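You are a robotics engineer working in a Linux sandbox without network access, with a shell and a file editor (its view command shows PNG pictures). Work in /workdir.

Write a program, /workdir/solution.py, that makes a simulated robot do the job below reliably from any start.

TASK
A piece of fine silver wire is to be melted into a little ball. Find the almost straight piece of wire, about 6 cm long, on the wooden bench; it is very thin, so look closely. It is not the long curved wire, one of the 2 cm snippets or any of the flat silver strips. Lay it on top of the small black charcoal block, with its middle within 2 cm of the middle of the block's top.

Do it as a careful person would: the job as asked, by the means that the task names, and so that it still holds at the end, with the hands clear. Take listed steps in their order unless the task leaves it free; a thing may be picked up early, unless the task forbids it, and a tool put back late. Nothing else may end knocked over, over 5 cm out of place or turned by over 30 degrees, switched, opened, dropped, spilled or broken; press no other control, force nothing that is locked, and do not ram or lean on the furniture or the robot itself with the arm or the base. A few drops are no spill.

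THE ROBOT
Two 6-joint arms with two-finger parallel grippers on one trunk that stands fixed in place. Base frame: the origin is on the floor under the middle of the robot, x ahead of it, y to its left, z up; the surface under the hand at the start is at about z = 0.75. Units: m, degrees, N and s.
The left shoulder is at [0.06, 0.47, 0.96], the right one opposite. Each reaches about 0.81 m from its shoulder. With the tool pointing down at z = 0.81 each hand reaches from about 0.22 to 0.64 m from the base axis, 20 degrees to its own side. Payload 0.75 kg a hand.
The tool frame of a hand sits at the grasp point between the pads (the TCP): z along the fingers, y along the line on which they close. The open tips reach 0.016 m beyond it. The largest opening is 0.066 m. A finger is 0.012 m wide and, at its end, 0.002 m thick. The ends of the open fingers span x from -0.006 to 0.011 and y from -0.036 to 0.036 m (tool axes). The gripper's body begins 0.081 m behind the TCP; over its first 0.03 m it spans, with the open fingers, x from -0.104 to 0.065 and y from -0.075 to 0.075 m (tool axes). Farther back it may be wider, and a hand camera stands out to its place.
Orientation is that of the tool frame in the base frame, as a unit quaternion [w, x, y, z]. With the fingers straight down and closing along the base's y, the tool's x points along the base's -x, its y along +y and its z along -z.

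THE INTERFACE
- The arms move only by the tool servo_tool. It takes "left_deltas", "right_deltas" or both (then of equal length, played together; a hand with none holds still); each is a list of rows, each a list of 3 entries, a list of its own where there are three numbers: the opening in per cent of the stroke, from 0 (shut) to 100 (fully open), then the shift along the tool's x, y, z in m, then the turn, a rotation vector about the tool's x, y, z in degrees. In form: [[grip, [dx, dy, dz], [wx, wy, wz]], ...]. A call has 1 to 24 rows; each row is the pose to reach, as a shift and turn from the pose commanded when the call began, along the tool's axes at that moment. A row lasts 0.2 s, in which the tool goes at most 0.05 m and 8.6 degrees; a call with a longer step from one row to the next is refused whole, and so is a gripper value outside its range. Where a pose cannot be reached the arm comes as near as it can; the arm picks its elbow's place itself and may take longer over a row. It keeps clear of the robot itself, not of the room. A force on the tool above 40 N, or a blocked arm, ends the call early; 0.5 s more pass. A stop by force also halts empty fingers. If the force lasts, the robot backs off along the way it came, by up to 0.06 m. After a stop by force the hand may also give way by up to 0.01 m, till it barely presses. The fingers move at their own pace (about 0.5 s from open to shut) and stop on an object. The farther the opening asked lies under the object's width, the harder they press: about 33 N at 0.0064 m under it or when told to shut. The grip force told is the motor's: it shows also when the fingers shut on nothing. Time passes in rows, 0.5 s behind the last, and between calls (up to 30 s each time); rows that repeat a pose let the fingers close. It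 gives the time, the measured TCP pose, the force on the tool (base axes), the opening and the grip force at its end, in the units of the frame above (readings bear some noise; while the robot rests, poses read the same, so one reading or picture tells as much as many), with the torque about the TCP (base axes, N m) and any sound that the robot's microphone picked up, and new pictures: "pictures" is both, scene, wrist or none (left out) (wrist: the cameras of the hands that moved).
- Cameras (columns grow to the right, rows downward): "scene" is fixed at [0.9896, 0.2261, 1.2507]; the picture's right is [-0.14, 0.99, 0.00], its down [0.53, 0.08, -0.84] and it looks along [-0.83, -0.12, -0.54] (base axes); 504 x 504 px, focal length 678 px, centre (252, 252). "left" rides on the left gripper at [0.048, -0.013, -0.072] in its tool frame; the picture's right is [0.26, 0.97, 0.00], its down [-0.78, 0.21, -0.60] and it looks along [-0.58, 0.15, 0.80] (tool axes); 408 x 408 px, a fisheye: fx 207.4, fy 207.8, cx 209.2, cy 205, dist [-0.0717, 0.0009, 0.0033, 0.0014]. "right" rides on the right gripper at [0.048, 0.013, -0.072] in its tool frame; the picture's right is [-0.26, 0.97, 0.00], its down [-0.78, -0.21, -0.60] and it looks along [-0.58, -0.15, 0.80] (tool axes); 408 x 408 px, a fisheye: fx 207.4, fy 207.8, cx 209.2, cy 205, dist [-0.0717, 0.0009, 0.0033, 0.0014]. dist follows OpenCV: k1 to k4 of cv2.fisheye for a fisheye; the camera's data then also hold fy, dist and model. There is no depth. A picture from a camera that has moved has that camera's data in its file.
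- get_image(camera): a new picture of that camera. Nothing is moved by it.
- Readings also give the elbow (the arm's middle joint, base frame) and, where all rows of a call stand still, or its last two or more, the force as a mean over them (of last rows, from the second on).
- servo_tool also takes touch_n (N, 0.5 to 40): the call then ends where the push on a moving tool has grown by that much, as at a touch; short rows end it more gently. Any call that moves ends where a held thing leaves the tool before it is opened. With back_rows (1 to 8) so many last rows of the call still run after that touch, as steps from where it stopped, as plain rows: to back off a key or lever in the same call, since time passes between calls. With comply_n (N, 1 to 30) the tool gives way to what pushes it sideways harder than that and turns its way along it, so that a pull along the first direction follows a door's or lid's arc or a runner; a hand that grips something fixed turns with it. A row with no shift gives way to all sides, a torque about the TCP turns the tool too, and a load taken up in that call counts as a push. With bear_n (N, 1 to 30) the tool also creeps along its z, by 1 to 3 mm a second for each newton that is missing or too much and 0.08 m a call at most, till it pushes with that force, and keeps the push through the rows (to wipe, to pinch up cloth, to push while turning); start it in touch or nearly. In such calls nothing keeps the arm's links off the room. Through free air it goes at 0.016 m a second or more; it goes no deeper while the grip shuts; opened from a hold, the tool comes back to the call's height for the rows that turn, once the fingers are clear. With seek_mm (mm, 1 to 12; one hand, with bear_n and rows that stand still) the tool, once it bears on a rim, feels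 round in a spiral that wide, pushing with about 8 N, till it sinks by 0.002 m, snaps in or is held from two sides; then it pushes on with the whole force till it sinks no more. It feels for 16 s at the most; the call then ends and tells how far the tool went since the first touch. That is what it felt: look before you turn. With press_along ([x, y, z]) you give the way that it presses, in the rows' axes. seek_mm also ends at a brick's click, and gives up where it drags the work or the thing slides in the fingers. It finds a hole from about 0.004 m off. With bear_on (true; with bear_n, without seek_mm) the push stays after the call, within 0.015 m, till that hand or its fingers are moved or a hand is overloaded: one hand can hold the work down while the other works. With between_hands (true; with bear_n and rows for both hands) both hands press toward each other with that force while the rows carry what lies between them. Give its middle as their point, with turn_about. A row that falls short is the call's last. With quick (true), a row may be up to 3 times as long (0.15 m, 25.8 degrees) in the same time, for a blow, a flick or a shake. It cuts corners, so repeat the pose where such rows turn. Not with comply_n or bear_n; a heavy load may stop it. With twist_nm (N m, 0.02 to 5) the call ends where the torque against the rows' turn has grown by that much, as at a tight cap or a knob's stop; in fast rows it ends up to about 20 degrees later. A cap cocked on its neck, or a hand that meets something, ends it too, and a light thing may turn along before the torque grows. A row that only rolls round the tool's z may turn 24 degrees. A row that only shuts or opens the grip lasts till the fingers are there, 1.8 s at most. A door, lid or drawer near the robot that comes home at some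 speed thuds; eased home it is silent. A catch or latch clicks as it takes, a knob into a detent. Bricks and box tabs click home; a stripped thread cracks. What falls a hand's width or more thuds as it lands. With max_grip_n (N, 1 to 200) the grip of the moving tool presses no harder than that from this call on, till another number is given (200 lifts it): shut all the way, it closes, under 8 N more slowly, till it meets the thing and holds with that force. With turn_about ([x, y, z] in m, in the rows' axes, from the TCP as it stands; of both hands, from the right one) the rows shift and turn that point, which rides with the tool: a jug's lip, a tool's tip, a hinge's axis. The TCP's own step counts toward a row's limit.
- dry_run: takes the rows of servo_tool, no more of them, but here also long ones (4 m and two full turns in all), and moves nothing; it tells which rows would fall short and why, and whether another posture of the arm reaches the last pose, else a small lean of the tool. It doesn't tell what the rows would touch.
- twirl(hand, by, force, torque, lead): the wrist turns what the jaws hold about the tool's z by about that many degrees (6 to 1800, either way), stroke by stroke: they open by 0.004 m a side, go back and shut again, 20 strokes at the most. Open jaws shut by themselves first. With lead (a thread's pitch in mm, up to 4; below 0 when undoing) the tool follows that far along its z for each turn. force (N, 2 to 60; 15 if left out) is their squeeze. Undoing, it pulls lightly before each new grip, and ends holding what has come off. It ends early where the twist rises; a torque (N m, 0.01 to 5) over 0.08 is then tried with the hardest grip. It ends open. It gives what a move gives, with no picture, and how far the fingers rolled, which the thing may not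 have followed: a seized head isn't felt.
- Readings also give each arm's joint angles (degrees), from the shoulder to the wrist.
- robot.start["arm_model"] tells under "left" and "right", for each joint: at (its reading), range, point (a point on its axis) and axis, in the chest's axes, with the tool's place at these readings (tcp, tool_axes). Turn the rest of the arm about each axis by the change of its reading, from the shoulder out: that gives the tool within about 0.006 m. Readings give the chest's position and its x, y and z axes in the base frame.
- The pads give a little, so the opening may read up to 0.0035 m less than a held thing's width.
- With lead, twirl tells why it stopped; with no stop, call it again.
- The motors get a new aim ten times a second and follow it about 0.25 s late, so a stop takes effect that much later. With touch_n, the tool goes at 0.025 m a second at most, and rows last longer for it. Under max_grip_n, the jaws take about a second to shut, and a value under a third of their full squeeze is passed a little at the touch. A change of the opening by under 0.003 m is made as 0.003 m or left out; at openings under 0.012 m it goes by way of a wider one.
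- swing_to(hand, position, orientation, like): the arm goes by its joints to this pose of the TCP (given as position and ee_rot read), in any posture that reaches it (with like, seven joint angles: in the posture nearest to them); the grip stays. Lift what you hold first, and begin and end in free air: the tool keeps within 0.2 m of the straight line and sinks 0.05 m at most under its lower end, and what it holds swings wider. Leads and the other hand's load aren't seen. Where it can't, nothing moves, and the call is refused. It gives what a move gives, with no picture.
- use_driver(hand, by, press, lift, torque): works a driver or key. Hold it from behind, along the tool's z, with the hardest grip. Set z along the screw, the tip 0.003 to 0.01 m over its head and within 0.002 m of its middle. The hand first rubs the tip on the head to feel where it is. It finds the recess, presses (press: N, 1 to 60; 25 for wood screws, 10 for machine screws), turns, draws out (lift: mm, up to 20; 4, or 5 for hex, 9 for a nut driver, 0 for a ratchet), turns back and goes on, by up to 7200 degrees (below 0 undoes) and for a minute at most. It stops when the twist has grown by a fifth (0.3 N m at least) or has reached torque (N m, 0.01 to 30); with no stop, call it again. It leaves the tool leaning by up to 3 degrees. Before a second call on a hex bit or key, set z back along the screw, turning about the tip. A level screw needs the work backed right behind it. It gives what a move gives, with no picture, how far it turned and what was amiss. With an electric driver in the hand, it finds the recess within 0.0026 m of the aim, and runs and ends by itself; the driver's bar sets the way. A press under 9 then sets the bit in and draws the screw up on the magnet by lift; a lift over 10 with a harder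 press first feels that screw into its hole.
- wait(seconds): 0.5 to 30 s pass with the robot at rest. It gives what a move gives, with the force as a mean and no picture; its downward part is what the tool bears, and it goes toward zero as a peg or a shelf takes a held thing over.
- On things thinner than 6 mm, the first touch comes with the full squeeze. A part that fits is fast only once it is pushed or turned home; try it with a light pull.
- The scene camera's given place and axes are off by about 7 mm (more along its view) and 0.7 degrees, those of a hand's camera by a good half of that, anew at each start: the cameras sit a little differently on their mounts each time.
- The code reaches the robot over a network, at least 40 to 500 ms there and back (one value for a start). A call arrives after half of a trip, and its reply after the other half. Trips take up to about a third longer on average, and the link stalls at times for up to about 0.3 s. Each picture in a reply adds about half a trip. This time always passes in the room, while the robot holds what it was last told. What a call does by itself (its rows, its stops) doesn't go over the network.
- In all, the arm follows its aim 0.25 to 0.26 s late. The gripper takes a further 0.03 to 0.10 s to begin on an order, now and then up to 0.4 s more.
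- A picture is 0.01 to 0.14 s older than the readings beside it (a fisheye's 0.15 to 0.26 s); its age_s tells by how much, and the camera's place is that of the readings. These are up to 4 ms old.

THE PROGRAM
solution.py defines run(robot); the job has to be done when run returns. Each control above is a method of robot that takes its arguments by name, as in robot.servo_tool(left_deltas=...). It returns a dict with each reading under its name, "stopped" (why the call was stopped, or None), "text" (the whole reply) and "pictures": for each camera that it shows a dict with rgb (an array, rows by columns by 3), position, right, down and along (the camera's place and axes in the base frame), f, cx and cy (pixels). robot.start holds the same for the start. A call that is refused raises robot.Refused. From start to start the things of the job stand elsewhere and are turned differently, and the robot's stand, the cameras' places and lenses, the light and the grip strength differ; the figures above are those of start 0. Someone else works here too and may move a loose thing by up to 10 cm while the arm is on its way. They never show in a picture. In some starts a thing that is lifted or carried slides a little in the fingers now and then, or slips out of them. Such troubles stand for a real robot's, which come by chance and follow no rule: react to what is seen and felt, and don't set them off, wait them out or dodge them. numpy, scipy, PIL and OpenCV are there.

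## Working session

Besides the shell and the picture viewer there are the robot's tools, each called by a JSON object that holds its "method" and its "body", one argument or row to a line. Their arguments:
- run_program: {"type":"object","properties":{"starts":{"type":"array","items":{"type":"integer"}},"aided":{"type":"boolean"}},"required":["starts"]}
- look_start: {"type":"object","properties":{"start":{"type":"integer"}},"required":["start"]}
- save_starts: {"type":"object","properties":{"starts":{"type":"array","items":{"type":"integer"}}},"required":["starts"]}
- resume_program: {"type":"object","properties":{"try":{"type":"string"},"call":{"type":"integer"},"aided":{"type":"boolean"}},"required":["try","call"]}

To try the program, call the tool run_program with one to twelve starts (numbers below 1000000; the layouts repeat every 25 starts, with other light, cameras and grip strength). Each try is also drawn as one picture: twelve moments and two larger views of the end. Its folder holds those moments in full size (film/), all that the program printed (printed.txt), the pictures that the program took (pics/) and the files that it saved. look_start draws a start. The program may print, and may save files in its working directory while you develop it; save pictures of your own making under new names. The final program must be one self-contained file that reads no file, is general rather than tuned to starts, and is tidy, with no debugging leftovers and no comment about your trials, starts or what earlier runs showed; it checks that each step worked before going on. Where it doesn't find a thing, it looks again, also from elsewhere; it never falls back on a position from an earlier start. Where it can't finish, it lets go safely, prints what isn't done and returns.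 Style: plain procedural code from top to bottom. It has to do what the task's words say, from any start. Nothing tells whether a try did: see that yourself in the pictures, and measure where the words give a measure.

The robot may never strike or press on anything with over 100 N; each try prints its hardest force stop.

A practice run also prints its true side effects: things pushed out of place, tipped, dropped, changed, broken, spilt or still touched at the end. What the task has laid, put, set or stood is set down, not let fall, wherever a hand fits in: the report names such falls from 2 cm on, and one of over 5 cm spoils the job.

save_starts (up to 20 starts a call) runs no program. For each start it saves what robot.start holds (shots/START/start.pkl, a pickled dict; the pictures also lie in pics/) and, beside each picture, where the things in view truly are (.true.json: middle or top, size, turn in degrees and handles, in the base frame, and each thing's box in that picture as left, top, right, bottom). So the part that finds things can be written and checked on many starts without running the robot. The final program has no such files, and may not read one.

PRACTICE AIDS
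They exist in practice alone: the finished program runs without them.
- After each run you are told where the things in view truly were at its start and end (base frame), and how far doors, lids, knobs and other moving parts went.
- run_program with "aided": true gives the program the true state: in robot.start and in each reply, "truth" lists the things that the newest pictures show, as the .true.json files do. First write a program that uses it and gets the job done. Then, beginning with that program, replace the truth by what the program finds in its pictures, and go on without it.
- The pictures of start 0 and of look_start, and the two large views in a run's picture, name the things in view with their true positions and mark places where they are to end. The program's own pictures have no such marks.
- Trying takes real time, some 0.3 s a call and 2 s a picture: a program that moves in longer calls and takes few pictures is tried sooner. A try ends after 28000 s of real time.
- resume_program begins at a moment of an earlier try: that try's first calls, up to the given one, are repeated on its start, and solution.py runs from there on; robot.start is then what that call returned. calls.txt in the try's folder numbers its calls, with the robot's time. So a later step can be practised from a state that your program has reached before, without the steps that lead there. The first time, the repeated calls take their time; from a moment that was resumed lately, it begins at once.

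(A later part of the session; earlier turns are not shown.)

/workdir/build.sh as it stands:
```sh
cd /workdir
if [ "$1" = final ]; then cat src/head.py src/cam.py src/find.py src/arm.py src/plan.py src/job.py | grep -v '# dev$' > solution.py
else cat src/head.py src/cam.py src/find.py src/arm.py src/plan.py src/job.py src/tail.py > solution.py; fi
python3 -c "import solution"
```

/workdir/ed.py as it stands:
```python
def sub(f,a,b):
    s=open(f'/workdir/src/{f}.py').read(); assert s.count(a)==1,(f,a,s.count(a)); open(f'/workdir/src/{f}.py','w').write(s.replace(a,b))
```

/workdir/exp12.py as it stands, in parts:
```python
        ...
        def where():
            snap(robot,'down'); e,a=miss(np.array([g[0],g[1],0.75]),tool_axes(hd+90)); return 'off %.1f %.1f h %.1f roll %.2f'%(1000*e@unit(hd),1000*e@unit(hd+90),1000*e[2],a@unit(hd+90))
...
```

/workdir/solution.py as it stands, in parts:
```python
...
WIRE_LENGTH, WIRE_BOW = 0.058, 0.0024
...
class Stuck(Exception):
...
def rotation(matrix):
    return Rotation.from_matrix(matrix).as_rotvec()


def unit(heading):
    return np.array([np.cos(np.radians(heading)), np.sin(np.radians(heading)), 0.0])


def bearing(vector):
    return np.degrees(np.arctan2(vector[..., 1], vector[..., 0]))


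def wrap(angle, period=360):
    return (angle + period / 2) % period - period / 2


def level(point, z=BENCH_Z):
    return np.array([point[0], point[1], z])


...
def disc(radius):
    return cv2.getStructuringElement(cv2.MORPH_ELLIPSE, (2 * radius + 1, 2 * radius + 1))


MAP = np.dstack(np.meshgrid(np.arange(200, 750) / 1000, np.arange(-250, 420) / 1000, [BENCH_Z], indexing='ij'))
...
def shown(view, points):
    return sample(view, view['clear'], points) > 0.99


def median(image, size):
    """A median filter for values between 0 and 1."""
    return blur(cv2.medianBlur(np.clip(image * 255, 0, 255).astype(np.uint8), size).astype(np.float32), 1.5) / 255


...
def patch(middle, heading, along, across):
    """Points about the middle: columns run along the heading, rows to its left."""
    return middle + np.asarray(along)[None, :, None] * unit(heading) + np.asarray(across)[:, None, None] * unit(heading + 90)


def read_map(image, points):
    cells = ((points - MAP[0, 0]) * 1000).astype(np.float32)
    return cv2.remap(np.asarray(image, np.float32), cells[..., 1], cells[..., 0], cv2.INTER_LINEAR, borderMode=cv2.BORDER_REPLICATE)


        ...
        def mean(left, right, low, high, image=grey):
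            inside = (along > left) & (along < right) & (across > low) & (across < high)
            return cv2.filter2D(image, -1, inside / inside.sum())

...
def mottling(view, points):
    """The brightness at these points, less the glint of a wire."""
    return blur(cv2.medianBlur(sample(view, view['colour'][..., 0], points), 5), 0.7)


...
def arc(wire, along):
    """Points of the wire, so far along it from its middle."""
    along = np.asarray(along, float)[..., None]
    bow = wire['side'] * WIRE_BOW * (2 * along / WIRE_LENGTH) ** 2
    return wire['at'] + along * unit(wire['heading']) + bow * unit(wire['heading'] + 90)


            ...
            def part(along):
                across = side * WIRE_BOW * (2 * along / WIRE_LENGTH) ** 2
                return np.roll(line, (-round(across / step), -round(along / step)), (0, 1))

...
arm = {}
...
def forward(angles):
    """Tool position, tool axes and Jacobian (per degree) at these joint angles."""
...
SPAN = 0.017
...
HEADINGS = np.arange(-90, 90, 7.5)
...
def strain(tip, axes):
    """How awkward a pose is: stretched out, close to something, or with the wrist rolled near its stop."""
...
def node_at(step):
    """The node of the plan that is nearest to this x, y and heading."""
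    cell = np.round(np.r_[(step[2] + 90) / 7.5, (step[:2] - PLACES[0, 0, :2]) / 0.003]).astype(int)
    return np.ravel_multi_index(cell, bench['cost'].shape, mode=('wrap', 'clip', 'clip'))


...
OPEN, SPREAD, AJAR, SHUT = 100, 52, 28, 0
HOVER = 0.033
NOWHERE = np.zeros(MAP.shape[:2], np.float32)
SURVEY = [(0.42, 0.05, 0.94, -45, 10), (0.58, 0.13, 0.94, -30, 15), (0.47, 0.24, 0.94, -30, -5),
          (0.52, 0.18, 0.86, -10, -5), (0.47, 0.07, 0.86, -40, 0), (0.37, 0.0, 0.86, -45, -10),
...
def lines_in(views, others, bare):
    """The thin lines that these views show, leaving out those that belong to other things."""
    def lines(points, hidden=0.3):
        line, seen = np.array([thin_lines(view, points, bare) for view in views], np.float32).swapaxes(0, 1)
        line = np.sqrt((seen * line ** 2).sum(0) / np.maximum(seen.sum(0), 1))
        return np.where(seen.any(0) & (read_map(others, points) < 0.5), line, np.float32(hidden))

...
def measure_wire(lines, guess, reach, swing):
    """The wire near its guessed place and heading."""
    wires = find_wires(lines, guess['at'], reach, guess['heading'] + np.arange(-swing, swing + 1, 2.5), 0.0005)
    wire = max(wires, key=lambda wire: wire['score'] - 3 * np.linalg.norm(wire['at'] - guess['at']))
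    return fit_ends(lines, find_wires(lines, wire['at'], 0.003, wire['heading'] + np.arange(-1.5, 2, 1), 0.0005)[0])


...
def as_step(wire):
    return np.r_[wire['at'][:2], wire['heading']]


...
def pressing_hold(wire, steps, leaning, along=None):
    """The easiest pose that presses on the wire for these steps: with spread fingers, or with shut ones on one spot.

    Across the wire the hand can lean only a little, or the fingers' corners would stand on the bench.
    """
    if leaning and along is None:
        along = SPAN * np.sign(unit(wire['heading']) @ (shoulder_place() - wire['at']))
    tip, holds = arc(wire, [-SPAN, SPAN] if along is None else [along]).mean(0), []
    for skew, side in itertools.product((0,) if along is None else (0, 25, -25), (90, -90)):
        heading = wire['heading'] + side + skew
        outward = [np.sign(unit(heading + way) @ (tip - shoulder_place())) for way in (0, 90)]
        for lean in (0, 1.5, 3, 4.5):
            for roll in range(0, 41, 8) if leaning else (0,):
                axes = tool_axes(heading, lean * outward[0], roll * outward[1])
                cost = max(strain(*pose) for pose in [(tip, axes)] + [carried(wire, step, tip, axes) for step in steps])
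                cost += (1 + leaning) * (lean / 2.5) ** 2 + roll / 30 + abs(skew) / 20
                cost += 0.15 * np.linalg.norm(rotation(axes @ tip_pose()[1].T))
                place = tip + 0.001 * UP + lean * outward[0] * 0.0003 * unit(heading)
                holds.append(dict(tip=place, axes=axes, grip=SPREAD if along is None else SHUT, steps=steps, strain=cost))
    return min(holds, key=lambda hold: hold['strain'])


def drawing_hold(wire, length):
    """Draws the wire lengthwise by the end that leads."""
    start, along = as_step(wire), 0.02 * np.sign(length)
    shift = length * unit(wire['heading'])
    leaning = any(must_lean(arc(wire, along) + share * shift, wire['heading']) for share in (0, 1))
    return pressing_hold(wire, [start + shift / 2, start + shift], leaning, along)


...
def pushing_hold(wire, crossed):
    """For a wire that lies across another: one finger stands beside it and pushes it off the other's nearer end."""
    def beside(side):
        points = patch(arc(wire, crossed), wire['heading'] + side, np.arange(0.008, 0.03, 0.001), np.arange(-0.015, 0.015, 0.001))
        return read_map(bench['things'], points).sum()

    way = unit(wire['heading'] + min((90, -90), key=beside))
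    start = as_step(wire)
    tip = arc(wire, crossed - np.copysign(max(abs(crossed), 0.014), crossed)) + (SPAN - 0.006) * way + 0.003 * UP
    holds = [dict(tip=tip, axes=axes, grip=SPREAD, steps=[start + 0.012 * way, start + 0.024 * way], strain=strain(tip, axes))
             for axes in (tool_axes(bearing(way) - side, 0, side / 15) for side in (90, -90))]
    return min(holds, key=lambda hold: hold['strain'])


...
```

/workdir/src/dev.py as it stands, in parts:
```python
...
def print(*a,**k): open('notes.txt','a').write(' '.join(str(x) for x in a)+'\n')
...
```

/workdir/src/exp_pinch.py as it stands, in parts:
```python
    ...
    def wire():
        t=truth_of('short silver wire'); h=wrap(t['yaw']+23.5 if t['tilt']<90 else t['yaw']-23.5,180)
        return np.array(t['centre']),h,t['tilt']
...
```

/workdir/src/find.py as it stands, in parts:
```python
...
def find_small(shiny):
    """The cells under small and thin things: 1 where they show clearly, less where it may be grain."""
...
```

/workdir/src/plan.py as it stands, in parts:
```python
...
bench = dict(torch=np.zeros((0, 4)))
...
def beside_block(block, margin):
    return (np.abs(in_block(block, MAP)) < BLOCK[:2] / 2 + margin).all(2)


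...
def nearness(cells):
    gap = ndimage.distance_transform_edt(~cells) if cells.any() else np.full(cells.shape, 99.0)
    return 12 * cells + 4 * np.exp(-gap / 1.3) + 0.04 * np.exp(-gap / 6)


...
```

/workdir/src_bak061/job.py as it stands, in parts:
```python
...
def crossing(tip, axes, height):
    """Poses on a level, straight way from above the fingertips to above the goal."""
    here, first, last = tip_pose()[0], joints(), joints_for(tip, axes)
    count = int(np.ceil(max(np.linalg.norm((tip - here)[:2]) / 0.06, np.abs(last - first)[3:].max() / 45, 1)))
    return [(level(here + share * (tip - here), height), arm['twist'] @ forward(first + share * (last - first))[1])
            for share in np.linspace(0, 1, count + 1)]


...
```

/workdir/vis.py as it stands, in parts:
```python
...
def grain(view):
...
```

```bash
cd /workdir; sed -n 321,620p src/job.py; cat src/tail.py
```

```text
    if len(switches):
        last = min(last, switches[0] + 2)
        if leaning:  # a little farther than needed, since such strokes fall short
            route[last, :2] += 0.005 * unit(start[2])[:2] * np.sign(moves[last] @ unit(start[2]))
    length = np.hypot(*moves[last, :2])
    if not leaning and aside[last] > 0.002 + 0.2 * length:
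        return shuffled(start, route[last, :3], 2 + (aside[last] > 0.005)), False
    count = int(length / 0.013) + 1
    return [route[round(last * (k + 1) / count), :3] for k in range(count)], leaning


def next_hold(wire, idle=0):
    """What to do next with the wire, after so many strokes in vain: a hold and its steps, or none to pick it up."""
    out, inward = overhang(wire)
    skew, start = abs(inward - bench['edge']['heading']), as_step(wire)
    inner = np.sign(unit(wire['heading']) @ unit(inward))
    if skew < 22 and out > 0.014:
        tip = arc(wire, inner * (max(out - 0.015, 0.0015) - WIRE_LENGTH / 2))
        return dict(tip=tip, axes=tool_axes(inward + 180, 8), grip=AJAR, steps=[])
    along = np.linspace(-WIRE_LENGTH / 2, WIRE_LENGTH / 2, 30)
    touching = along[read_map(bench['touched'], arc(wire, [along]))[0] > 0.5]
    if len(touching) and np.abs(touching).min() < 0.017:  # pressed onto another wire, it would drag that along
        return pushing_hold(wire, touching.mean())
    if len(touching):
        way = -1 if touching.mean() > 0 else 1
        return drawing_hold(wire, way * min((way * touching).max() + WIRE_LENGTH / 2 + 0.008, 0.03))
    if skew < 18 and out > -0.012:
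        shift = (out - 0.019) * unit(inward)
        return pressing_hold(wire, [start + shift / 2, start + shift], False, inner * 0.012)
    if depth(arc(wire, [-SPAN, SPAN])).min() < 0.006:
        shift = 0.024 * unit(bench['edge']['heading'])
        return pressing_hold(wire, [start + shift / 2, start + shift], False, inner * 0.008)
    if idle in (4, 6):
        costs = {length: bench['cost'].flat[node_at(start + length * unit(wire['heading']))] for length in (0.014, -0.014)}
        return drawing_hold(wire, min(costs, key=costs.get))
    holds, excess = [pressing_hold(wire, *next_steps(start))], stretch(wire['at']) - 0.583
    if rake_to_freedom(wire):
        holds.append(raking_hold(wire, max(rake_to_freedom(wire), 0.014), 2 * idle - 1.5))
    elif excess > 0.011:
        holds.append(raking_hold(wire, np.clip(excess, 0.014, 0.025), 5 - 2 * idle))
    return min(holds, key=lambda hold: hold['strain'])


def shifted(hold, wire, found):
    """The same hold, for the wire where it has now been found."""
    tip, axes = carried(wire, as_step(found), hold['tip'], hold['axes'])
    return dict(hold, tip=tip, axes=axes, steps=[step + as_step(found) - as_step(wire) for step in hold['steps']])


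def slide(robot, wire, hold):
    """One stroke: lands on the wire, slides it by the hold's steps and lifts off. Gives where the wire should be."""
    if min(torch_gap(*carried(wire, step, hold['tip'], hold['axes'])) for step in hold['steps']) < 0:
        return wire
    landed = touch_down(robot, hold['tip'], hold['axes'], hold['grip'])
    rest, (tip, axes) = slack(), tip_pose()
    note('stroke grip', hold['grip'], 'tool', round(bearing(-axes[:, 0])), 'lean', round(np.degrees(np.arccos(-axes[2, 2]))), 'r %.3f w %.3f q %.0f' % (stretch(tip), np.linalg.norm(wrist_place(tip, axes)), joints()[1]), 'land', landed, mm([(tip - hold['tip']) @ unit(wire['heading']), (tip - hold['tip']) @ unit(wire['heading'] + 90), tip[2] - BENCH_Z]), 'to', mm(hold['steps'][-1][:2]), round(hold['steps'][-1][2]), 'strain %.1f' % hold['strain'], 'sag', np.round(arm['sag'][1:3]).astype(int).tolist())  # dev
    if landed and abs((tip - hold['tip']) @ unit(wire['heading'] + 90)) < 0.0045:
        drag(robot, [carried(wire, step, tip, hold['axes']) for step in hold['steps']])
        end, turned = tip_pose()
        spin = np.degrees(rotation(turned @ axes.T)[2]) * (hold['grip'] == SPREAD)
        wire = dict(wire, at=level(end + turn(np.radians(spin) * UP) @ (wire['at'] - tip)),
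                    heading=wire['heading'] + arm['follow'] * spin, spin=spin)
        slide_command(robot, rest - slack(), 2, **pressing(3))  # takes the pull off the fingertips
    lift_off(robot)
    return wire


def slide_to_edge(robot, wire):
    """Stroke by stroke, with a look before each, till the wire's end can be taken. None if the wire is lost."""
    plan_routes()
    pickle.dump({k: v for k, v in bench.items() if k in ('things', 'thick', 'edge', 'torch', 'block', 'shiny', 'tall', 'touched')}, open('bench%d.pkl' % len(LOG), 'wb'))  # dev
    before, idle, wavered = None, 0, False
    for stroke in range(70):
        if stroke == 4:
            bench['touched'] = NOWHERE
        hold = next_hold(wire, idle)
        found = look_at_wire(robot, wire, hold, bench['things'])
        if found['score'] < 0.3:
            found = look_at_wire(robot, wire, dict(hold, grip=OPEN), bench['things'], 0.05, 60)
            if found['score'] < 0.45:
                return None
        bench['last seen'] = [dict(found, score=0.6)]
        if idle > 7 or block_has_moved(robot):
            return None
        if abs(wire.get('spin', 0)) > 10:
            arm['follow'] = np.clip(arm['follow'] + 0.4 * (found['heading'] - wire['heading']) / wire['spin'], 0.3, 1)
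        if before:
            moved = np.linalg.norm(found['at'] - before['at']) + SPAN * np.radians(abs(found['heading'] - before['heading']))
            idle = idle + 1 if moved < 0.004 else 0
        hold = shifted(hold, wire, found) if wavered and hold['steps'] else next_hold(found, idle)
        before, wire, wavered = None, found, not wavered
        tip, axes = tip_pose()
        change = np.abs(rotation(hold['axes'] @ axes.T))
        if (change < [0.16, 0.16, 0.45]).all() and np.linalg.norm((hold['tip'] - tip)[:2]) < 0.05:
            if not hold['steps']:
                return wire
            before, wire, wavered = wire, slide(robot, wire, hold), False
    raise Stuck('the wire could not be slid to the edge')


# ---------------------------------------------------------------- picking it up and laying it down

def wire_in_hand(view, held):
    """Where the wire's middle is, in tool axes, by the arc that runs out from the fingers; None if there is none."""
    tip, axes = tip_pose()
    lines, fits = lines_in([view], NOWHERE, NOWHERE + 1), []
    root, heading = tip + axes @ held['root'], bearing(axes @ held['along'])
    along, across = np.arange(90) * 0.0005, np.arange(-24, 25) * 0.0005
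    column = np.abs(along - np.linalg.norm(held['middle'] - held['root'])).argmin()
    curve = 4 * WIRE_BOW / WIRE_LENGTH ** 2 * along * (along - 0.05)
    for swing in range(-36, 37, 2):
        for bow in (-1, 0, 1):
            points = patch(root, heading + swing, along, across) + bow * curve[:, None] * unit(heading + swing + 90)
            strength = lines(points[:, 20:], 0.45).mean(1)
            row = 17 + strength[17:32].argmax()
            fits.append((strength[row] - np.median(strength), axes.T @ (points[row, column] - tip), axes.T @ unit(heading + swing)))
    score, middle, along = max(fits, key=lambda fit: fit[0])
    note('  in hand %.2f' % score, 'change', mm(middle - held['middle']), round(bearing(axes @ along) - heading), 'at', mm(tip + axes @ middle), wire_truth())  # dev
    if score < 0.35:
        return None
    return dict(held, middle=middle, along=along) if np.linalg.norm(middle - held['middle']) < 0.015 else held


def pinch(robot):
    """Shuts the fingers lightly, since a full squeeze can shoot out so thin a wire; anew if they stop short of it."""
    for limit in (2, 2, 2, 2, 6, 6):
        if arm['grip'] == SHUT:
            play(robot, [(AJAR,) + arm['command']] * 2)
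        play(robot, [(SHUT,) + arm['command']] * 2, max_grip_n=limit)
        note('pinch', arm['reply']['left_finger_gap'], arm['reply']['left_finger_force'], wire_truth())  # dev
        if arm['reply']['left_finger_force'] > 0.8:
            return


def pick_up(robot, wire):
    """Takes the wire by the end that stands out, lifts it and brings it in over the bench. None if that fails."""
    hold, inward = next_hold(wire), unit(overhang(wire)[1])
    for place in (hold['tip'], hold['tip'] - 0.003 * inward):
        settle(robot, joints_for(place + 0.008 * UP, hold['axes']), AJAR, step=0.008)
        settle(robot, joints_for(place - 0.011 * UP, hold['axes']), AJAR, step=0.004)
        tip, axes = tip_pose()
        if tip[2] < BENCH_Z - 0.0075:
            break
        note('did not get down', mm(tip - place))  # dev
    else:
        go(robot, tip + HOVER * UP, axes, AJAR, step=0.008)
        return None
    pinch(robot)
    tip, axes = tip_pose()
    arm.update(holding=True, home=(level(tip + 0.06 * inward, BENCH_Z + HOVER), axes))
    held = dict(root=axes.T @ (level(tip) - tip), middle=axes.T @ (wire['at'] - tip), along=axes.T @ inward)
    note('gripped', mm(tip - hold['tip']), 'overhang', mm(overhang(wire)[0]))  # dev
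    go(robot, level(tip, BENCH_Z + 0.008), axes, SHUT, step=0.005)
    go(robot, *arm['home'], SHUT, step=0.012, hold=2)
    if arm['holding']:
        held = wire_in_hand(look(robot), held) or wire_in_hand(nudge(robot), held)
    if arm['holding'] and not held:
        put_back(robot)
    return held if arm['holding'] else None


def nudge(robot):
    """Another look from a little aside, in other light."""
    tip, axes = tip_pose()
    go(robot, tip, turn(0.3 * UP * np.sign(-joints()[5])) @ axes, arm['grip'], hold=2)
    return look(robot)


def laying_tip(held, axes):
    """Where the fingertips put the wire's middle on the block's; a little aside if the torch is that close."""
    height = BENCH_Z + BLOCK[2] + 0.002 + 0.006 * np.abs(axes[2, :2]).sum()
    tip = level(bench['block']['at'] - axes @ held['middle'], height)
    shy = np.clip(0.01 - torch_gap(tip, axes), 0, 0.006)
    return tip + shy * unit(bearing(tip - bench['torch'][:, :3].mean(0))) if shy else tip


def laying_pose(held):
    """The easiest pose over the block with both the wire's free end and the fingertips just above its top."""
    along, poses = held['middle'] + WIRE_LENGTH / 2 * held['along'], []
    along /= np.linalg.norm(along)
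    down = UP - along[2] * along
    down /= np.linalg.norm(down)
    upright, (here, now) = np.array([along, np.cross(-down, along), -down]), tip_pose()
    for heading in range(-180, 180, 15):
        for roll in range(-42, 43, 6):
            axes = turn(np.radians(heading) * UP) @ turn([np.radians(roll), 0, 0]) @ upright
            tip, askew = laying_tip(held, axes), abs(np.sin(np.radians(heading - bench['block']['heading'])))
            cost = max(strain(tip + 0.012 * UP + back * unit(bearing(here - tip)), axes) for back in (0, 0.04))
            cost += np.interp(abs(roll), [0, 30, 42], [0, 0.75, 2]) + 200 * max(0.02 - torch_gap(tip, axes), 0)
            cost += 0.6 * askew + 0.1 * np.linalg.norm(rotation(axes @ now.T))
            poses.append((cost, tip, axes))
    note('lay strain %.1f' % min(p[0] for p in poses))  # dev
    return min(poses, key=lambda pose: pose[0])[1:]


def carry(robot, tip, axes):
    """Brings the held wire there low over the bench, so that it cannot fall far."""
    way = crossing(tip, axes, BENCH_Z + HOVER + 0.002)
    return all(go(robot, *pose, SHUT, step=0.02, hold=2 * (pose is way[-1])) for pose in way[1:])


def let_go(robot, tip, axes):
    """Lowers the fingertips to that place and, if they get there, opens them a little and rises."""
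    for _ in range(3):
        settle(robot, joints_for(tip, axes), SHUT, step=0.004)
        note('down', mm(tip_pose()[0] - tip), wire_truth())  # dev
        if np.linalg.norm(tip_pose()[0] - tip) < 0.007:
            break
        go(robot, level(tip, BENCH_Z + HOVER), axes, SHUT, step=0.006)
    else:
        return False
    play(robot, [(7,) + arm['command']] * 4)
    arm['holding'] = False
    note('loose', arm['reply']['left_finger_gap'], wire_truth())  # dev
    go(robot, tip + 0.012 * UP, axes, 7, step=0.004, max_grip_n=200)
    go(robot, tip + 0.03 * UP, axes, AJAR, hold=2)
    return True


def put_back(robot):
    """Sets the wire down on the bench where it was lifted in from the edge."""
    tip, axes = arm['home']
    carry(robot, tip, axes)
    if not let_go(robot, level(tip, BENCH_Z + 0.003), axes):
        play(robot, [(AJAR,) + arm['command']] * 3, max_grip_n=200)
        arm['holding'] = False


def lay_down(robot, held):
    """Carries the wire to the block and sets it down there; back on the bench if the block has been moved."""
    tip, axes = laying_pose(held)
    place = arm['home'][0] + 0.02 * unit(bench['edge']['heading'])
    turned = place, tool_axes(bearing(place - shoulder_place()) + np.clip(joints_for(tip, axes)[5], -160, 160), 8)
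    for pose in (turned, (tip, axes)):  # the wrist rolls first, far from the torch
        carry(robot, *pose)
        if not arm['holding'] and np.linalg.norm((tip_pose()[0] - tip)[:2]) > 0.04:
            return None
    view = look(robot)
    held = wire_in_hand(view, held) or held
    block = recognise_block(view, bench['block']) or recognise_block(nudge(robot), bench['block'])
    note('tool', round(bearing(-axes[:, 0])), round(np.degrees(np.arccos(-axes[2, 2]))), 'block', mm(bench['block']['at']), block_truth())  # dev
    if block:
        bench['block'] = block
        tip = laying_tip(held, axes)
        carry(robot, tip, axes)
        if let_go(robot, tip, axes):
            return dict(at=block['at'] + BLOCK[2] * UP, heading=bearing(axes @ held['along']))
    carry(robot, *turned)
    put_back(robot)
    return None


def lies_on_block(robot, laid):
    """Looks at the block's top from up to three places, till the wire is seen near its middle."""
    (tip, axes), views = tip_pose(), []
    for shift in (0.005, -0.02, 0.02):
        place = tip + shift * unit(laid['heading'] + 180) + abs(shift) * UP
        if strain(place, axes) < strain(tip, axes) + 3 and go(robot, place, axes, AJAR, hold=2):
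            views.append(look(robot))
            wires = [measure_wire(lines_in(some, NOWHERE, NOWHERE + 1), laid, 0.012, 35) for some in (views, views[-1:])]
            wire = max(wires, key=lambda wire: wire['score'])
            note('laid %.2f' % wire['score'], mm(wire['at'] - laid['at']), wire_truth(), block_truth())  # dev
            block = recognise_block(views[-1], bench['block'])
            if block and wire['score'] > 0.3 and np.linalg.norm((wire['at'] - block['at'])[:2]) < 0.018:
                return True
    return False


def do_job(robot):
    get_ready(robot)
    wire = None
    for _ in range(6):
        wire = slide_to_edge(robot, wire or search_wire(robot))
        held = wire and pick_up(robot, wire)
        if held:
            wire, laid = None, lay_down(robot, held)
            if laid and lies_on_block(robot, laid):
                return
    raise Stuck('the wire did not stay in the fingers')


def run(robot):
    try:
        do_job(robot)
        print('Done: the wire lies on the charcoal block.')
    except (Stuck, robot.Refused) as reason:
        print('Not done: the wire is not seen to lie on the block;', reason)
        note('Not done:', reason)  # dev
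    if arm['holding']:
        put_back(robot)
    withdraw(robot)


import pickle, time
LOG=[]
def note(*a): open('notes.txt','a').write(' '.join(str(x) for x in a)+'\n')
def mm(v): return np.round(np.array(v)*1000).astype(int).tolist()
def truth_of(name):
    for r in LOG[::-1]:
        for t in r.get('truth',[]):
            if t['name']==name: return t
def wire_truth():
    t=truth_of('short silver wire')
    return (mm(t['centre']),t.get('yaw'),t.get('tilt')) if t else None
def block_truth():
    t=truth_of('charcoal block')
    return mm(t['centre']) if t else None
class Spy:
    def __init__(s,robot): s.r=robot; s.start=robot.start; s.Refused=robot.Refused; LOG.append(robot.start)
    def __getattr__(s,n):
        def f(**k):
            if len(LOG)==700: LOG.append({}); raise Stuck('practice run cut short')
            r=getattr(s.r,n)(**k); LOG.append(r)
            if r.get('stopped'): note('STOPPED',len(LOG)-1,r['stopped'][:70])
            return r
        return f
real_run=run
def run(robot):
    try: real_run(Spy(robot))
    finally:
        pickle.dump(LOG,open('log.pkl','wb'))
```

```bash
cd /workdir; cat ed.py; cat t59.py; awk 'length>125 && !/# dev$/ {print FILENAME": "FNR": "length}' src/head.py src/cam.py src/find.py src/arm.py src/plan.py src/job.py | wc -l;  awk 'length>130 && !/# dev$/ {print FILENAME": "FNR": "length}' src/head.py src/cam.py src/find.py src/arm.py src/plan.py src/job.py
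```

```text
def sub(f,a,b):
    s=open(f'/workdir/src/{f}.py').read(); assert s.count(a)==1,(f,a,s.count(a)); open(f'/workdir/src/{f}.py','w').write(s.replace(a,b))
exec(open('t20.py').read().split("if __name__")[0])
import re
src=open('src/plan.py').read()
def from_run(run):
    bench.clear(); L=load_run(run)
    l=[l for l in open(f'runs/{run}/notes.txt') if l.startswith('  look')][0]
    m=re.match(r'  look2* \[(-?\d+), (-?\d+)\] (-?\d+) (-?\d)',l); x,y,h,s=map(float,m.groups())
    i=int(sorted(glob.glob(f'runs/{run}/bench*.pkl'),key=lambda f:int(f.split('bench')[-1][:-4]))[0].split('bench')[-1][:-4])
    r=[r for r in L[:i] if 'view' in r][-1]; v=make_view(r['pictures']['left']); p,R,g,t=r['pose']; tip=p+R@t
    arm['twist']=r['view']['axes']@v['axes'].T; arm['shift']=r['view']['at']+arm['twist']@(tip-v['at'])-tip; arm['tip']=t
    return dict(at=level([x/1000,y/1000]),heading=h,side=int(s))
def one(run):
    w=from_run(run); base=bench['things'].copy(); im=(np.dstack([base,base,np.maximum(bench['thick'],0)])*255).astype('u1').copy(); out=[]
    px=lambda p:(int(round((p[1]+.25)*1000)),int(round((p[0]-.2)*1000)))
    for var,col in ((0,(255,0,0)),(1,(0,120,255)),(2,(0,220,0))):
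        things=base.copy()
        if var:
            small=(things>0)&~bench['thick']
            things*=ndimage.binary_propagation(small&~beside_block(bench['block'],0.02),np.ones((3,3)),small)|bench['thick']
        bench['things']=things
        code=src[src.index('def plan_routes'):src.index('def node_at')]
        if var==2: code=code.replace("for_fingers = np.maximum(2 * for_wire,","for_fingers = np.maximum(np.where(thick, 2, 6) * for_wire,")
        exec(code,globals()); plan_routes(); r=route_from(as_step(w)); out.append(int(bench['to go'][node_at(as_step(w))]))
        cv2.polylines(im,[np.array([px(p) for p in r])+var-1],False,col,1)
    im=im[30:430,200:600][::-1,::-1].copy(); cv2.putText(im,run[4:],(5,15),0,0.5,(255,255,255))
    print(run,out,flush=True); return im
if __name__=='__main__':
    from multiprocessing import Pool
    with Pool(2) as p: pics=p.map(one,sys.argv[1:])
    sheet(pics,4,'o.png')
14
src/cam.py: 124: 134
src/find.py: 58: 132
src/find.py: 209: 137
src/plan.py: 49: 137
src/plan.py: 103: 144
src/job.py: 267: 136
src/job.py: 300: 136
src/job.py: 316: 131
src/job.py: 436: 132
```

```bash
cd /workdir; cat > e70.py <<'EOF'
from ed import sub
sub('job', """    bench['things'] = np.maximum(find_small(bench['shiny']) * on_bench * ~beside_block(block, 0.01), bulky | bench['thick'])
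""", """    small = find_small(bench['shiny']) * on_bench * ~beside_block(block, 0.01)
    small *= ndimage.binary_propagation((small > 0) & ~beside_block(block, 0.02), np.ones((3, 3)), small > 0)
    bench['things'] = np.maximum(small, bulky | bench['thick'])
""")
sub('plan', "for_fingers = np.maximum(2 * for_wire, nearness(thick))", "for_fingers = np.maximum(np.where(thick, 2, 6) * for_wire, nearness(thick))")
EOF
python3 e70.py; awk 'length>120 && !/# dev$/ {print FILENAME": "FNR": "$0}' src/head.py src/cam.py src/find.py src/arm.py src/plan.py src/job.py
```

```text
src/cam.py: 71:             fit = cv2.matchTemplate(reference[0][i - wide:i + wide + 1, j - wide:j + wide + 1], grain[box], cv2.TM_CCORR)
src/cam.py: 124:             parts += [(miss * match[:, 5:]).ravel() / np.median(match[:, 5]) / scale, (view['at'] + change[:3] - view['told']) / 0.02]
src/find.py: 53:     return middle + np.asarray(along)[None, :, None] * unit(heading) + np.asarray(across)[:, None, None] * unit(heading + 90)
src/find.py: 58:     return cv2.remap(np.asarray(image, np.float32), cells[..., 1], cells[..., 0], cv2.INTER_LINEAR, borderMode=cv2.BORDER_REPLICATE)
src/find.py: 152:         weights = [shown(view, points).all(0) / ((view['at'] - points[0]) ** 2).sum(1) + 1e-6 for view in views + [scene]]
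src/find.py: 209:     ends = [max(lines(patch(arc(wire, end * WIRE_LENGTH / 2), wire['heading'] + 90 - 90 * end + bend, along, across))[8:13].mean(1).max()
src/find.py: 229:             beyond = cv2.dilate(np.maximum(*[part(end * 0.0335) + part(end * 0.0385) for end in (1, -1)]) / 2, np.ones((3, 1)))
src/arm.py: 142:         off, askew = np.linalg.norm((at - position) * [1, 1, 0.5]), np.abs(rotation(axes.T @ turned) * [1, 1, 0.3]).max()
src/plan.py: 6: HAND = np.array([[[-0.035, -0.075, -0.14], [0.035, 0.075, -0.096]],  # boxes in tool axes, from the fingertips: the rail,
src/plan.py: 49:             + np.interp(clearance(tip, axes), [-0.05, 0, 0.008, 0.02], [30, 7, 2.5, 0]) + np.interp(roll, [140, 168, 180], [0, 2.8, 16]))
src/plan.py: 103:     thin, wide = (read_map(image, beyond).mean(1) for image in (cv2.dilate(things, disc(1)), cv2.morphologyEx(things, cv2.MORPH_OPEN, disc(3))))
src/plan.py: 124:         wire, fingers = (along < WIRE_LENGTH / 2) & (across < 0.0015), (np.abs(along - SPAN - 0.001) < 0.0015) & (across < 0.006)
src/plan.py: 128:     cost = np.array(cost) + np.interp(stretch(PLACES), [0.56, 0.587, 0.602, 0.68, 0.72], [0, 1.5, 12, 16, 200]) + 3 * leaning
src/plan.py: 131:     links = [(nodes, np.roll(nodes, 1, 0), 12 * (cost + np.roll(cost, 1, 0)) + 1e5 * (leaning | np.roll(leaning, 1, 0)))]
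src/plan.py: 136:         sideways = np.interp(np.abs(wrap(bearing(np.array([i, j])) - HEADINGS, 180)), [0, 14, 90], [0, 0.2, 6])[:, None, None]
src/job.py: 16:     count = fineness * int(np.ceil(max(np.linalg.norm((tip - here)[:2]) / 0.06, np.abs(last - first)[3:].max() / 45, 1)))
src/job.py: 75:     return free.mean() > 0.75 and np.corrcoef([mottling(some, points)[free] for some in (view, bench['scene'])])[0, 1] < 0.6
src/job.py: 239:                 holds.append(dict(tip=place, axes=axes, grip=SPREAD if along is None else SHUT, steps=steps, strain=cost))
src/job.py: 266:     """For a wire that lies crosswise out of reach: the leaning fingers stand behind it and push it toward the shoulder."""
src/job.py: 269:     holds = [dict(tip=tip, axes=axes, grip=SPREAD, steps=[start - shift / 2, start - shift], strain=strain(tip, axes) + lean / 6 + toll)
src/job.py: 277:         points = patch(arc(wire, crossed), wire['heading'] + side, np.arange(0.008, 0.03, 0.001), np.arange(-0.015, 0.015, 0.001))
src/job.py: 283:     holds = [dict(tip=tip, axes=axes, grip=SPREAD, steps=[start + 0.012 * way, start + 0.024 * way], strain=strain(tip, axes))
src/job.py: 295:     """Steps to the end that also go to and fro lengthwise, where there is most room: a wire that slides turns easily."""
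src/job.py: 302:         return sum(bench['cost'].flat[node_at(step)] for first, last in zip([start] + way, way) for step in np.linspace(first, last, 4))
src/job.py: 318:     gone = np.cumsum(np.hypot(*np.diff(route[:, :2], axis=0, prepend=route[:1, :2]).T) * np.interp(route[:, 3], [3, 10], [1, 1.6]))
src/job.py: 319:     aside = np.abs([move @ unit(start[2] + move[2] / 2 + 90) for move in moves]) + SPAN * np.radians(np.abs(moves[:, 2]))
src/job.py: 356:         costs = {length: bench['cost'].flat[node_at(start + length * unit(wire['heading']))] for length in (0.014, -0.014)}
src/job.py: 410:             moved = np.linalg.norm(found['at'] - before['at']) + SPAN * np.radians(abs(found['heading'] - before['heading']))
src/job.py: 438:             fits.append((strength[row] - np.median(strength), axes.T @ (points[row, column] - tip), axes.T @ unit(heading + swing)))
src/job.py: 582:             wires = [measure_wire(lines_in(some, NOWHERE, NOWHERE + 1), laid, 0.012, 35) for some in (views, views[-1:])]
```

```bash
cd /workdir; cp -r src src_bak070pre; cat > e71.py <<'EOF'
from ed import sub
sub('cam', """            fit = cv2.matchTemplate(reference[0][i - wide:i + wide + 1, j - wide:j + wide + 1], grain[box], cv2.TM_CCORR)
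""", """            around = reference[0][i - wide:i + wide + 1, j - wide:j + wide + 1]
            fit = cv2.matchTemplate(around, grain[box], cv2.TM_CCORR)
""")
sub('cam', """            parts += [(miss * match[:, 5:]).ravel() / np.median(match[:, 5]) / scale, (view['at'] + change[:3] - view['told']) / 0.02]
""", """            parts.append((miss * match[:, 5:]).ravel() / np.median(match[:, 5]) / scale)
            parts.append((view['at'] + change[:3] - view['told']) / 0.02)
""")
sub('find', """    return middle + np.asarray(along)[None, :, None] * unit(heading) + np.asarray(across)[:, None, None] * unit(heading + 90)
""", """    along, across = np.asarray(along)[None, :, None], np.asarray(across)[:, None, None]
    return middle + along * unit(heading) + across * unit(heading + 90)
""")
sub('find', """    return cv2.remap(np.asarray(image, np.float32), cells[..., 1], cells[..., 0], cv2.INTER_LINEAR, borderMode=cv2.BORDER_REPLICATE)
""", """    return cv2.remap(np.asarray(image, np.float32), cells[..., 1], cells[..., 0], cv2.INTER_LINEAR,
                     borderMode=cv2.BORDER_REPLICATE)
""")
sub('find', """        weights = [shown(view, points).all(0) / ((view['at'] - points[0]) ** 2).sum(1) + 1e-6 for view in views + [scene]]
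""", """        weights = [shown(view, points).all(0) / ((view['at'] - points[0]) ** 2).sum(1) + 1e-6
                   for view in views + [scene]]
""")
sub('find', """    ends = [max(lines(patch(arc(wire, end * WIRE_LENGTH / 2), wire['heading'] + 90 - 90 * end + bend, along, across))[8:13].mean(1).max()
                for bend in range(-50, 51, 10)) for end in (1, -1)]
""", """    ends = [max(lines(patch(arc(wire, end), wire['heading'] + way + bend, along, across))[8:13].mean(1).max()
                for bend in range(-50, 51, 10)) for end, way in ((WIRE_LENGTH / 2, 0), (-WIRE_LENGTH / 2, 180))]
""")
sub('find', """            beyond = cv2.dilate(np.maximum(*[part(end * 0.0335) + part(end * 0.0385) for end in (1, -1)]) / 2, np.ones((3, 1)))
""", """            beyond = np.maximum(*[part(end * 0.0335) + part(end * 0.0385) for end in (1, -1)]) / 2
            beyond = cv2.dilate(beyond, np.ones((3, 1)))
""")
sub('arm', """        off, askew = np.linalg.norm((at - position) * [1, 1, 0.5]), np.abs(rotation(axes.T @ turned) * [1, 1, 0.3]).max()
""", """        off = np.linalg.norm((at - position) * [1, 1, 0.5])
        askew = np.abs(rotation(axes.T @ turned) * [1, 1, 0.3]).max()
""")
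sub('plan', """HAND = np.array([[[-0.035, -0.075, -0.14], [0.035, 0.075, -0.096]],  # boxes in tool axes, from the fingertips: the rail,
                 [[-0.115, -0.026, -0.17], [0, 0.026, -0.096]],  # the housing,
                 [[0, -0.028, -0.14], [0.067, 0.002, -0.08]],  # the camera,
                 [[-0.04, -0.04, -0.25], [0.04, 0.04, -0.096]],  # the wrist
                 [[-0.02, -0.045, -0.096], [0.02, 0.045, 0]]])  # and the fingers
""", """# The hand as boxes in tool axes, from the fingertips: rail, housing, camera, wrist and fingers.
HAND = np.array([[[-0.035, -0.075, -0.14], [0.035, 0.075, -0.096]],
                 [[-0.115, -0.026, -0.17], [0, 0.026, -0.096]],
                 [[0, -0.028, -0.14], [0.067, 0.002, -0.08]],
                 [[-0.04, -0.04, -0.25], [0.04, 0.04, -0.096]],
                 [[-0.02, -0.045, -0.096], [0.02, 0.045, 0]]])
""")
sub('plan', """[30, 7, 2.5, 0]) + np.interp(roll, [140, 168, 180], [0, 2.8, 16]))
""", """[30, 7, 2.5, 0])
            + np.interp(roll, [140, 168, 180], [0, 2.8, 16]))
""")
sub('plan', """    thin, wide = (read_map(image, beyond).mean(1) for image in (cv2.dilate(things, disc(1)), cv2.morphologyEx(things, cv2.MORPH_OPEN, disc(3))))
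""", """    thin = read_map(cv2.dilate(things, disc(1)), beyond).mean(1)
    wide = read_map(cv2.morphologyEx(things, cv2.MORPH_OPEN, disc(3)), beyond).mean(1)
""")
sub('plan', """        wire, fingers = (along < WIRE_LENGTH / 2) & (across < 0.0015), (np.abs(along - SPAN - 0.001) < 0.0015) & (across < 0.006)
""", """        wire = (along < WIRE_LENGTH / 2) & (across < 0.0015)
        fingers = (np.abs(along - SPAN - 0.001) < 0.0015) & (across < 0.006)
""")
sub('plan', """[0, 1.5, 12, 16, 200]) + 3 * leaning
    cost += np.interp(inside, [0.015, 0.027], [300, 0])
""", """[0, 1.5, 12, 16, 200])
    cost += 3 * leaning + np.interp(inside, [0.015, 0.027], [300, 0])
""")
sub('plan', """    links = [(nodes, np.roll(nodes, 1, 0), 12 * (cost + np.roll(cost, 1, 0)) + 1e5 * (leaning | np.roll(leaning, 1, 0)))]
""", """    turning = 12 * (cost + np.roll(cost, 1, 0)) + 1e5 * (leaning | np.roll(leaning, 1, 0))
    links = [(nodes, np.roll(nodes, 1, 0), turning)]
""")
sub('plan', """        sideways = np.interp(np.abs(wrap(bearing(np.array([i, j])) - HEADINGS, 180)), [0, 14, 90], [0, 0.2, 6])[:, None, None]
""", """        askew = np.abs(wrap(bearing(np.array([i, j])) - HEADINGS, 180))
        sideways = np.interp(askew, [0, 14, 90], [0, 0.2, 6])[:, None, None]
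""")
sub('job', """    count = fineness * int(np.ceil(max(np.linalg.norm((tip - here)[:2]) / 0.06, np.abs(last - first)[3:].max() / 45, 1)))
    return [(level(here + share * (tip - here), height), arm['twist'] @ forward(first + share * (last - first))[1])
            for share in np.linspace(0, 1, count + 1)]
""", """    count = int(np.ceil(max(np.linalg.norm((tip - here)[:2]) / 0.06, np.abs(last - first)[3:].max() / 45, 1)))
    return [(level(here + share * (tip - here), height), arm['twist'] @ forward(first + share * (last - first))[1])
            for share in np.linspace(0, 1, fineness * count + 1)]
""")
sub('job', """    return free.mean() > 0.75 and np.corrcoef([mottling(some, points)[free] for some in (view, bench['scene'])])[0, 1] < 0.6
""", """    now, then = (mottling(some, points)[free] for some in (view, bench['scene']))
    return free.mean() > 0.75 and np.corrcoef(now, then)[0, 1] < 0.6
""")
sub('job', """    tip, holds = arc(wire, [-SPAN, SPAN] if along is None else [along]).mean(0), []
    for skew, side in itertools.product((0,) if along is None else (0, 25, -25), (90, -90)):
""", """    grip, spots, skews = (SPREAD, [-SPAN, SPAN], [0]) if along is None else (SHUT, [along], [0, 25, -25])
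    tip, holds = arc(wire, spots).mean(0), []
    for skew, side in itertools.product(skews, (90, -90)):
""")
sub('job', "grip=SPREAD if along is None else SHUT, steps=steps", "grip=grip, steps=steps")
sub('job', '''"""For a wire that lies crosswise out of reach: the leaning fingers stand behind it and push it toward the shoulder."""''',
 '''"""For a wire that lies crosswise out of reach: leaning fingers stand behind it and push it toward the shoulder."""''')
sub('job', """    holds = [dict(tip=tip, axes=axes, grip=SPREAD, steps=[start - shift / 2, start - shift], strain=strain(tip, axes) + lean / 6 + toll)
""", """    steps = [start - shift / 2, start - shift]
    holds = [dict(tip=tip, axes=axes, grip=SPREAD, steps=steps, strain=strain(tip, axes) + lean / 6 + toll)
""")
sub('job', """        points = patch(arc(wire, crossed), wire['heading'] + side, np.arange(0.008, 0.03, 0.001), np.arange(-0.015, 0.015, 0.001))
        return read_map(bench['things'], points).sum()
""", """        out, along = np.arange(0.008, 0.03, 0.001), np.arange(-0.015, 0.015, 0.001)
        return read_map(bench['things'], patch(arc(wire, crossed), wire['heading'] + side, out, along)).sum()
""")
sub('job', """    start = as_step(wire)
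    tip = arc(wire, crossed - np""", """    steps = [as_step(wire) + length * way for length in (0.012, 0.024)]
    tip = arc(wire, crossed - np""")
sub('job', "steps=[start + 0.012 * way, start + 0.024 * way], strain", "steps=steps, strain")
sub('job', '''"""Steps to the end that also go to and fro lengthwise, where there is most room: a wire that slides turns easily."""''',
 '''"""Steps to the end that also go to and fro lengthwise, where there is most room: a sliding wire turns easily."""''')
sub('job', """        return sum(bench['cost'].flat[node_at(step)] for first, last in zip([start] + way, way) for step in np.linspace(first, last, 4))
""", """        return sum(bench['cost'].flat[node_at(step)]
                   for first, last in zip([start] + way, way) for step in np.linspace(first, last, 4))
""")
sub('job', """    gone = np.cumsum(np.hypot(*np.diff(route[:, :2], axis=0, prepend=route[:1, :2]).T) * np.interp(route[:, 3], [3, 10], [1, 1.6]))
    aside = np.abs([move @ unit(start[2] + move[2] / 2 + 90) for move in moves]) + SPAN * np.radians(np.abs(moves[:, 2]))
""", """    lengths = np.hypot(*np.diff(route[:, :2], axis=0, prepend=route[:1, :2]).T)
    gone = np.cumsum(lengths * np.interp(route[:, 3], [3, 10], [1, 1.6]))
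    aside = np.abs([move @ unit(start[2] + move[2] / 2 + 90) for move in moves])
    aside += SPAN * np.radians(np.abs(moves[:, 2]))
""")
sub('job', """        costs = {length: bench['cost'].flat[node_at(start + length * unit(wire['heading']))] for length in (0.014, -0.014)}
        return drawing_hold(wire, min(costs, key=costs.get))
""", """        costs = {way: bench['cost'].flat[node_at(start + way * unit(wire['heading']))] for way in (0.014, -0.014)}
        return drawing_hold(wire, min(costs, key=costs.get))
""")
sub('job', """            moved = np.linalg.norm(found['at'] - before['at']) + SPAN * np.radians(abs(found['heading'] - before['heading']))
            idle = idle + 1 if moved < 0.004 else 0
""", """            swung = SPAN * np.radians(abs(found['heading'] - before['heading']))
            idle = idle + 1 if np.linalg.norm(found['at'] - before['at']) + swung < 0.004 else 0
""")
sub('job', """            row = 17 + strength[17:32].argmax()
            fits.append((strength[row] - np.median(strength), axes.T @ (points[row, column] - tip), axes.T @ unit(heading + swing)))
    score, middle, along = max(fits, key=lambda fit: fit[0])
""", """            row = 17 + strength[17:32].argmax()
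            fits.append((strength[row] - np.median(strength), points[row, column] - tip, unit(heading + swing)))
    score, middle, along = max(fits, key=lambda fit: fit[0])
    middle, along = axes.T @ middle, axes.T @ along
""")
sub('job', """            wires = [measure_wire(lines_in(some, NOWHERE, NOWHERE + 1), laid, 0.012, 35) for some in (views, views[-1:])]
""", """            wires = [measure_wire(lines_in(some, NOWHERE, EVERYWHERE), laid, 0.012, 35) for some in (views, views[-1:])]
""")
sub('job', "lines_in([view], NOWHERE, NOWHERE + 1)", "lines_in([view], NOWHERE, EVERYWHERE)")
sub('job', "NOWHERE = np.zeros(MAP.shape[:2], np.float32)\n", "NOWHERE, EVERYWHERE = np.zeros(MAP.shape[:2], np.float32), np.ones(MAP.shape[:2], np.float32)\n")
EOF
python3 e71.py; sh build.sh final; awk 'length>120 {print FNR": "$0}' solution.py; wc solution.py; grep -n 'note(\|LOG\|pickle\|truth\|# dev\|open(' solution.py; python3 -m pyflakes solution.py; python3 -m pycodestyle --max-line-length=120 solution.py | head
```

```text
 1470  9399 74688 solution.py
python3.13: No module named pyflakes
python3.13: No module named pycodestyle
```

```bash
cd /workdir; cat > chk.py <<'EOF'
import ast,re,builtins
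s=open('solution.py').read(); t=ast.parse(s)
defs=[n.name for n in t.body if isinstance(n,(ast.FunctionDef,ast.ClassDef))]
for n in t.body:
    if isinstance(n,ast.Assign):
        for x in ast.walk(n.targets[0]):
            if isinstance(x,ast.Name): defs.append(x.id)
    if isinstance(n,(ast.Import,ast.ImportFrom)): defs+= [a.asname or a.name for a in n.names]
loads=[x.id for x in ast.walk(t) if isinstance(x,ast.Name) and isinstance(x.ctx,ast.Load)]
print('unused',[d for d in defs if d not in loads])
for f in t.body:
    if isinstance(f,ast.FunctionDef):
        st={x.id for x in ast.walk(f) if isinstance(x,ast.Name) and isinstance(x.ctx,ast.Store)}|{a.arg for x in ast.walk(f) if isinstance(x,ast.arguments) for a in x.args+([x.kwarg] if x.kwarg else [])}|{x.name for x in ast.walk(f) if isinstance(x,ast.FunctionDef) and x is not f}|{x.name for x in ast.walk(f) if isinstance(x,ast.ExceptHandler)}
        ld={x.id for x in ast.walk(f) if isinstance(x,ast.Name) and isinstance(x.ctx,ast.Load)}
        u=st-ld-{'_'}; m=ld-st-set(defs)-set(dir(builtins))
        if u or m: print(f.name,'unused',u,'undefined',m)
EOF
python3 chk.py; grep -n "arm\['view'\]\|'told'\|'agree'" solution.py; cp -r src src_bak070; cp solution.py final070.py
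```

```text
unused ['run']
72:    view['told'] = view['at']
185:            parts.append((view['at'] + change[:3] - view['told']) / 0.02)
924:    arm['view'] = dict(fitted or view, fitted=bool(fitted))
925:    return arm['view']
936:    near, points = arm['view'], top_of(bench['block'])
```

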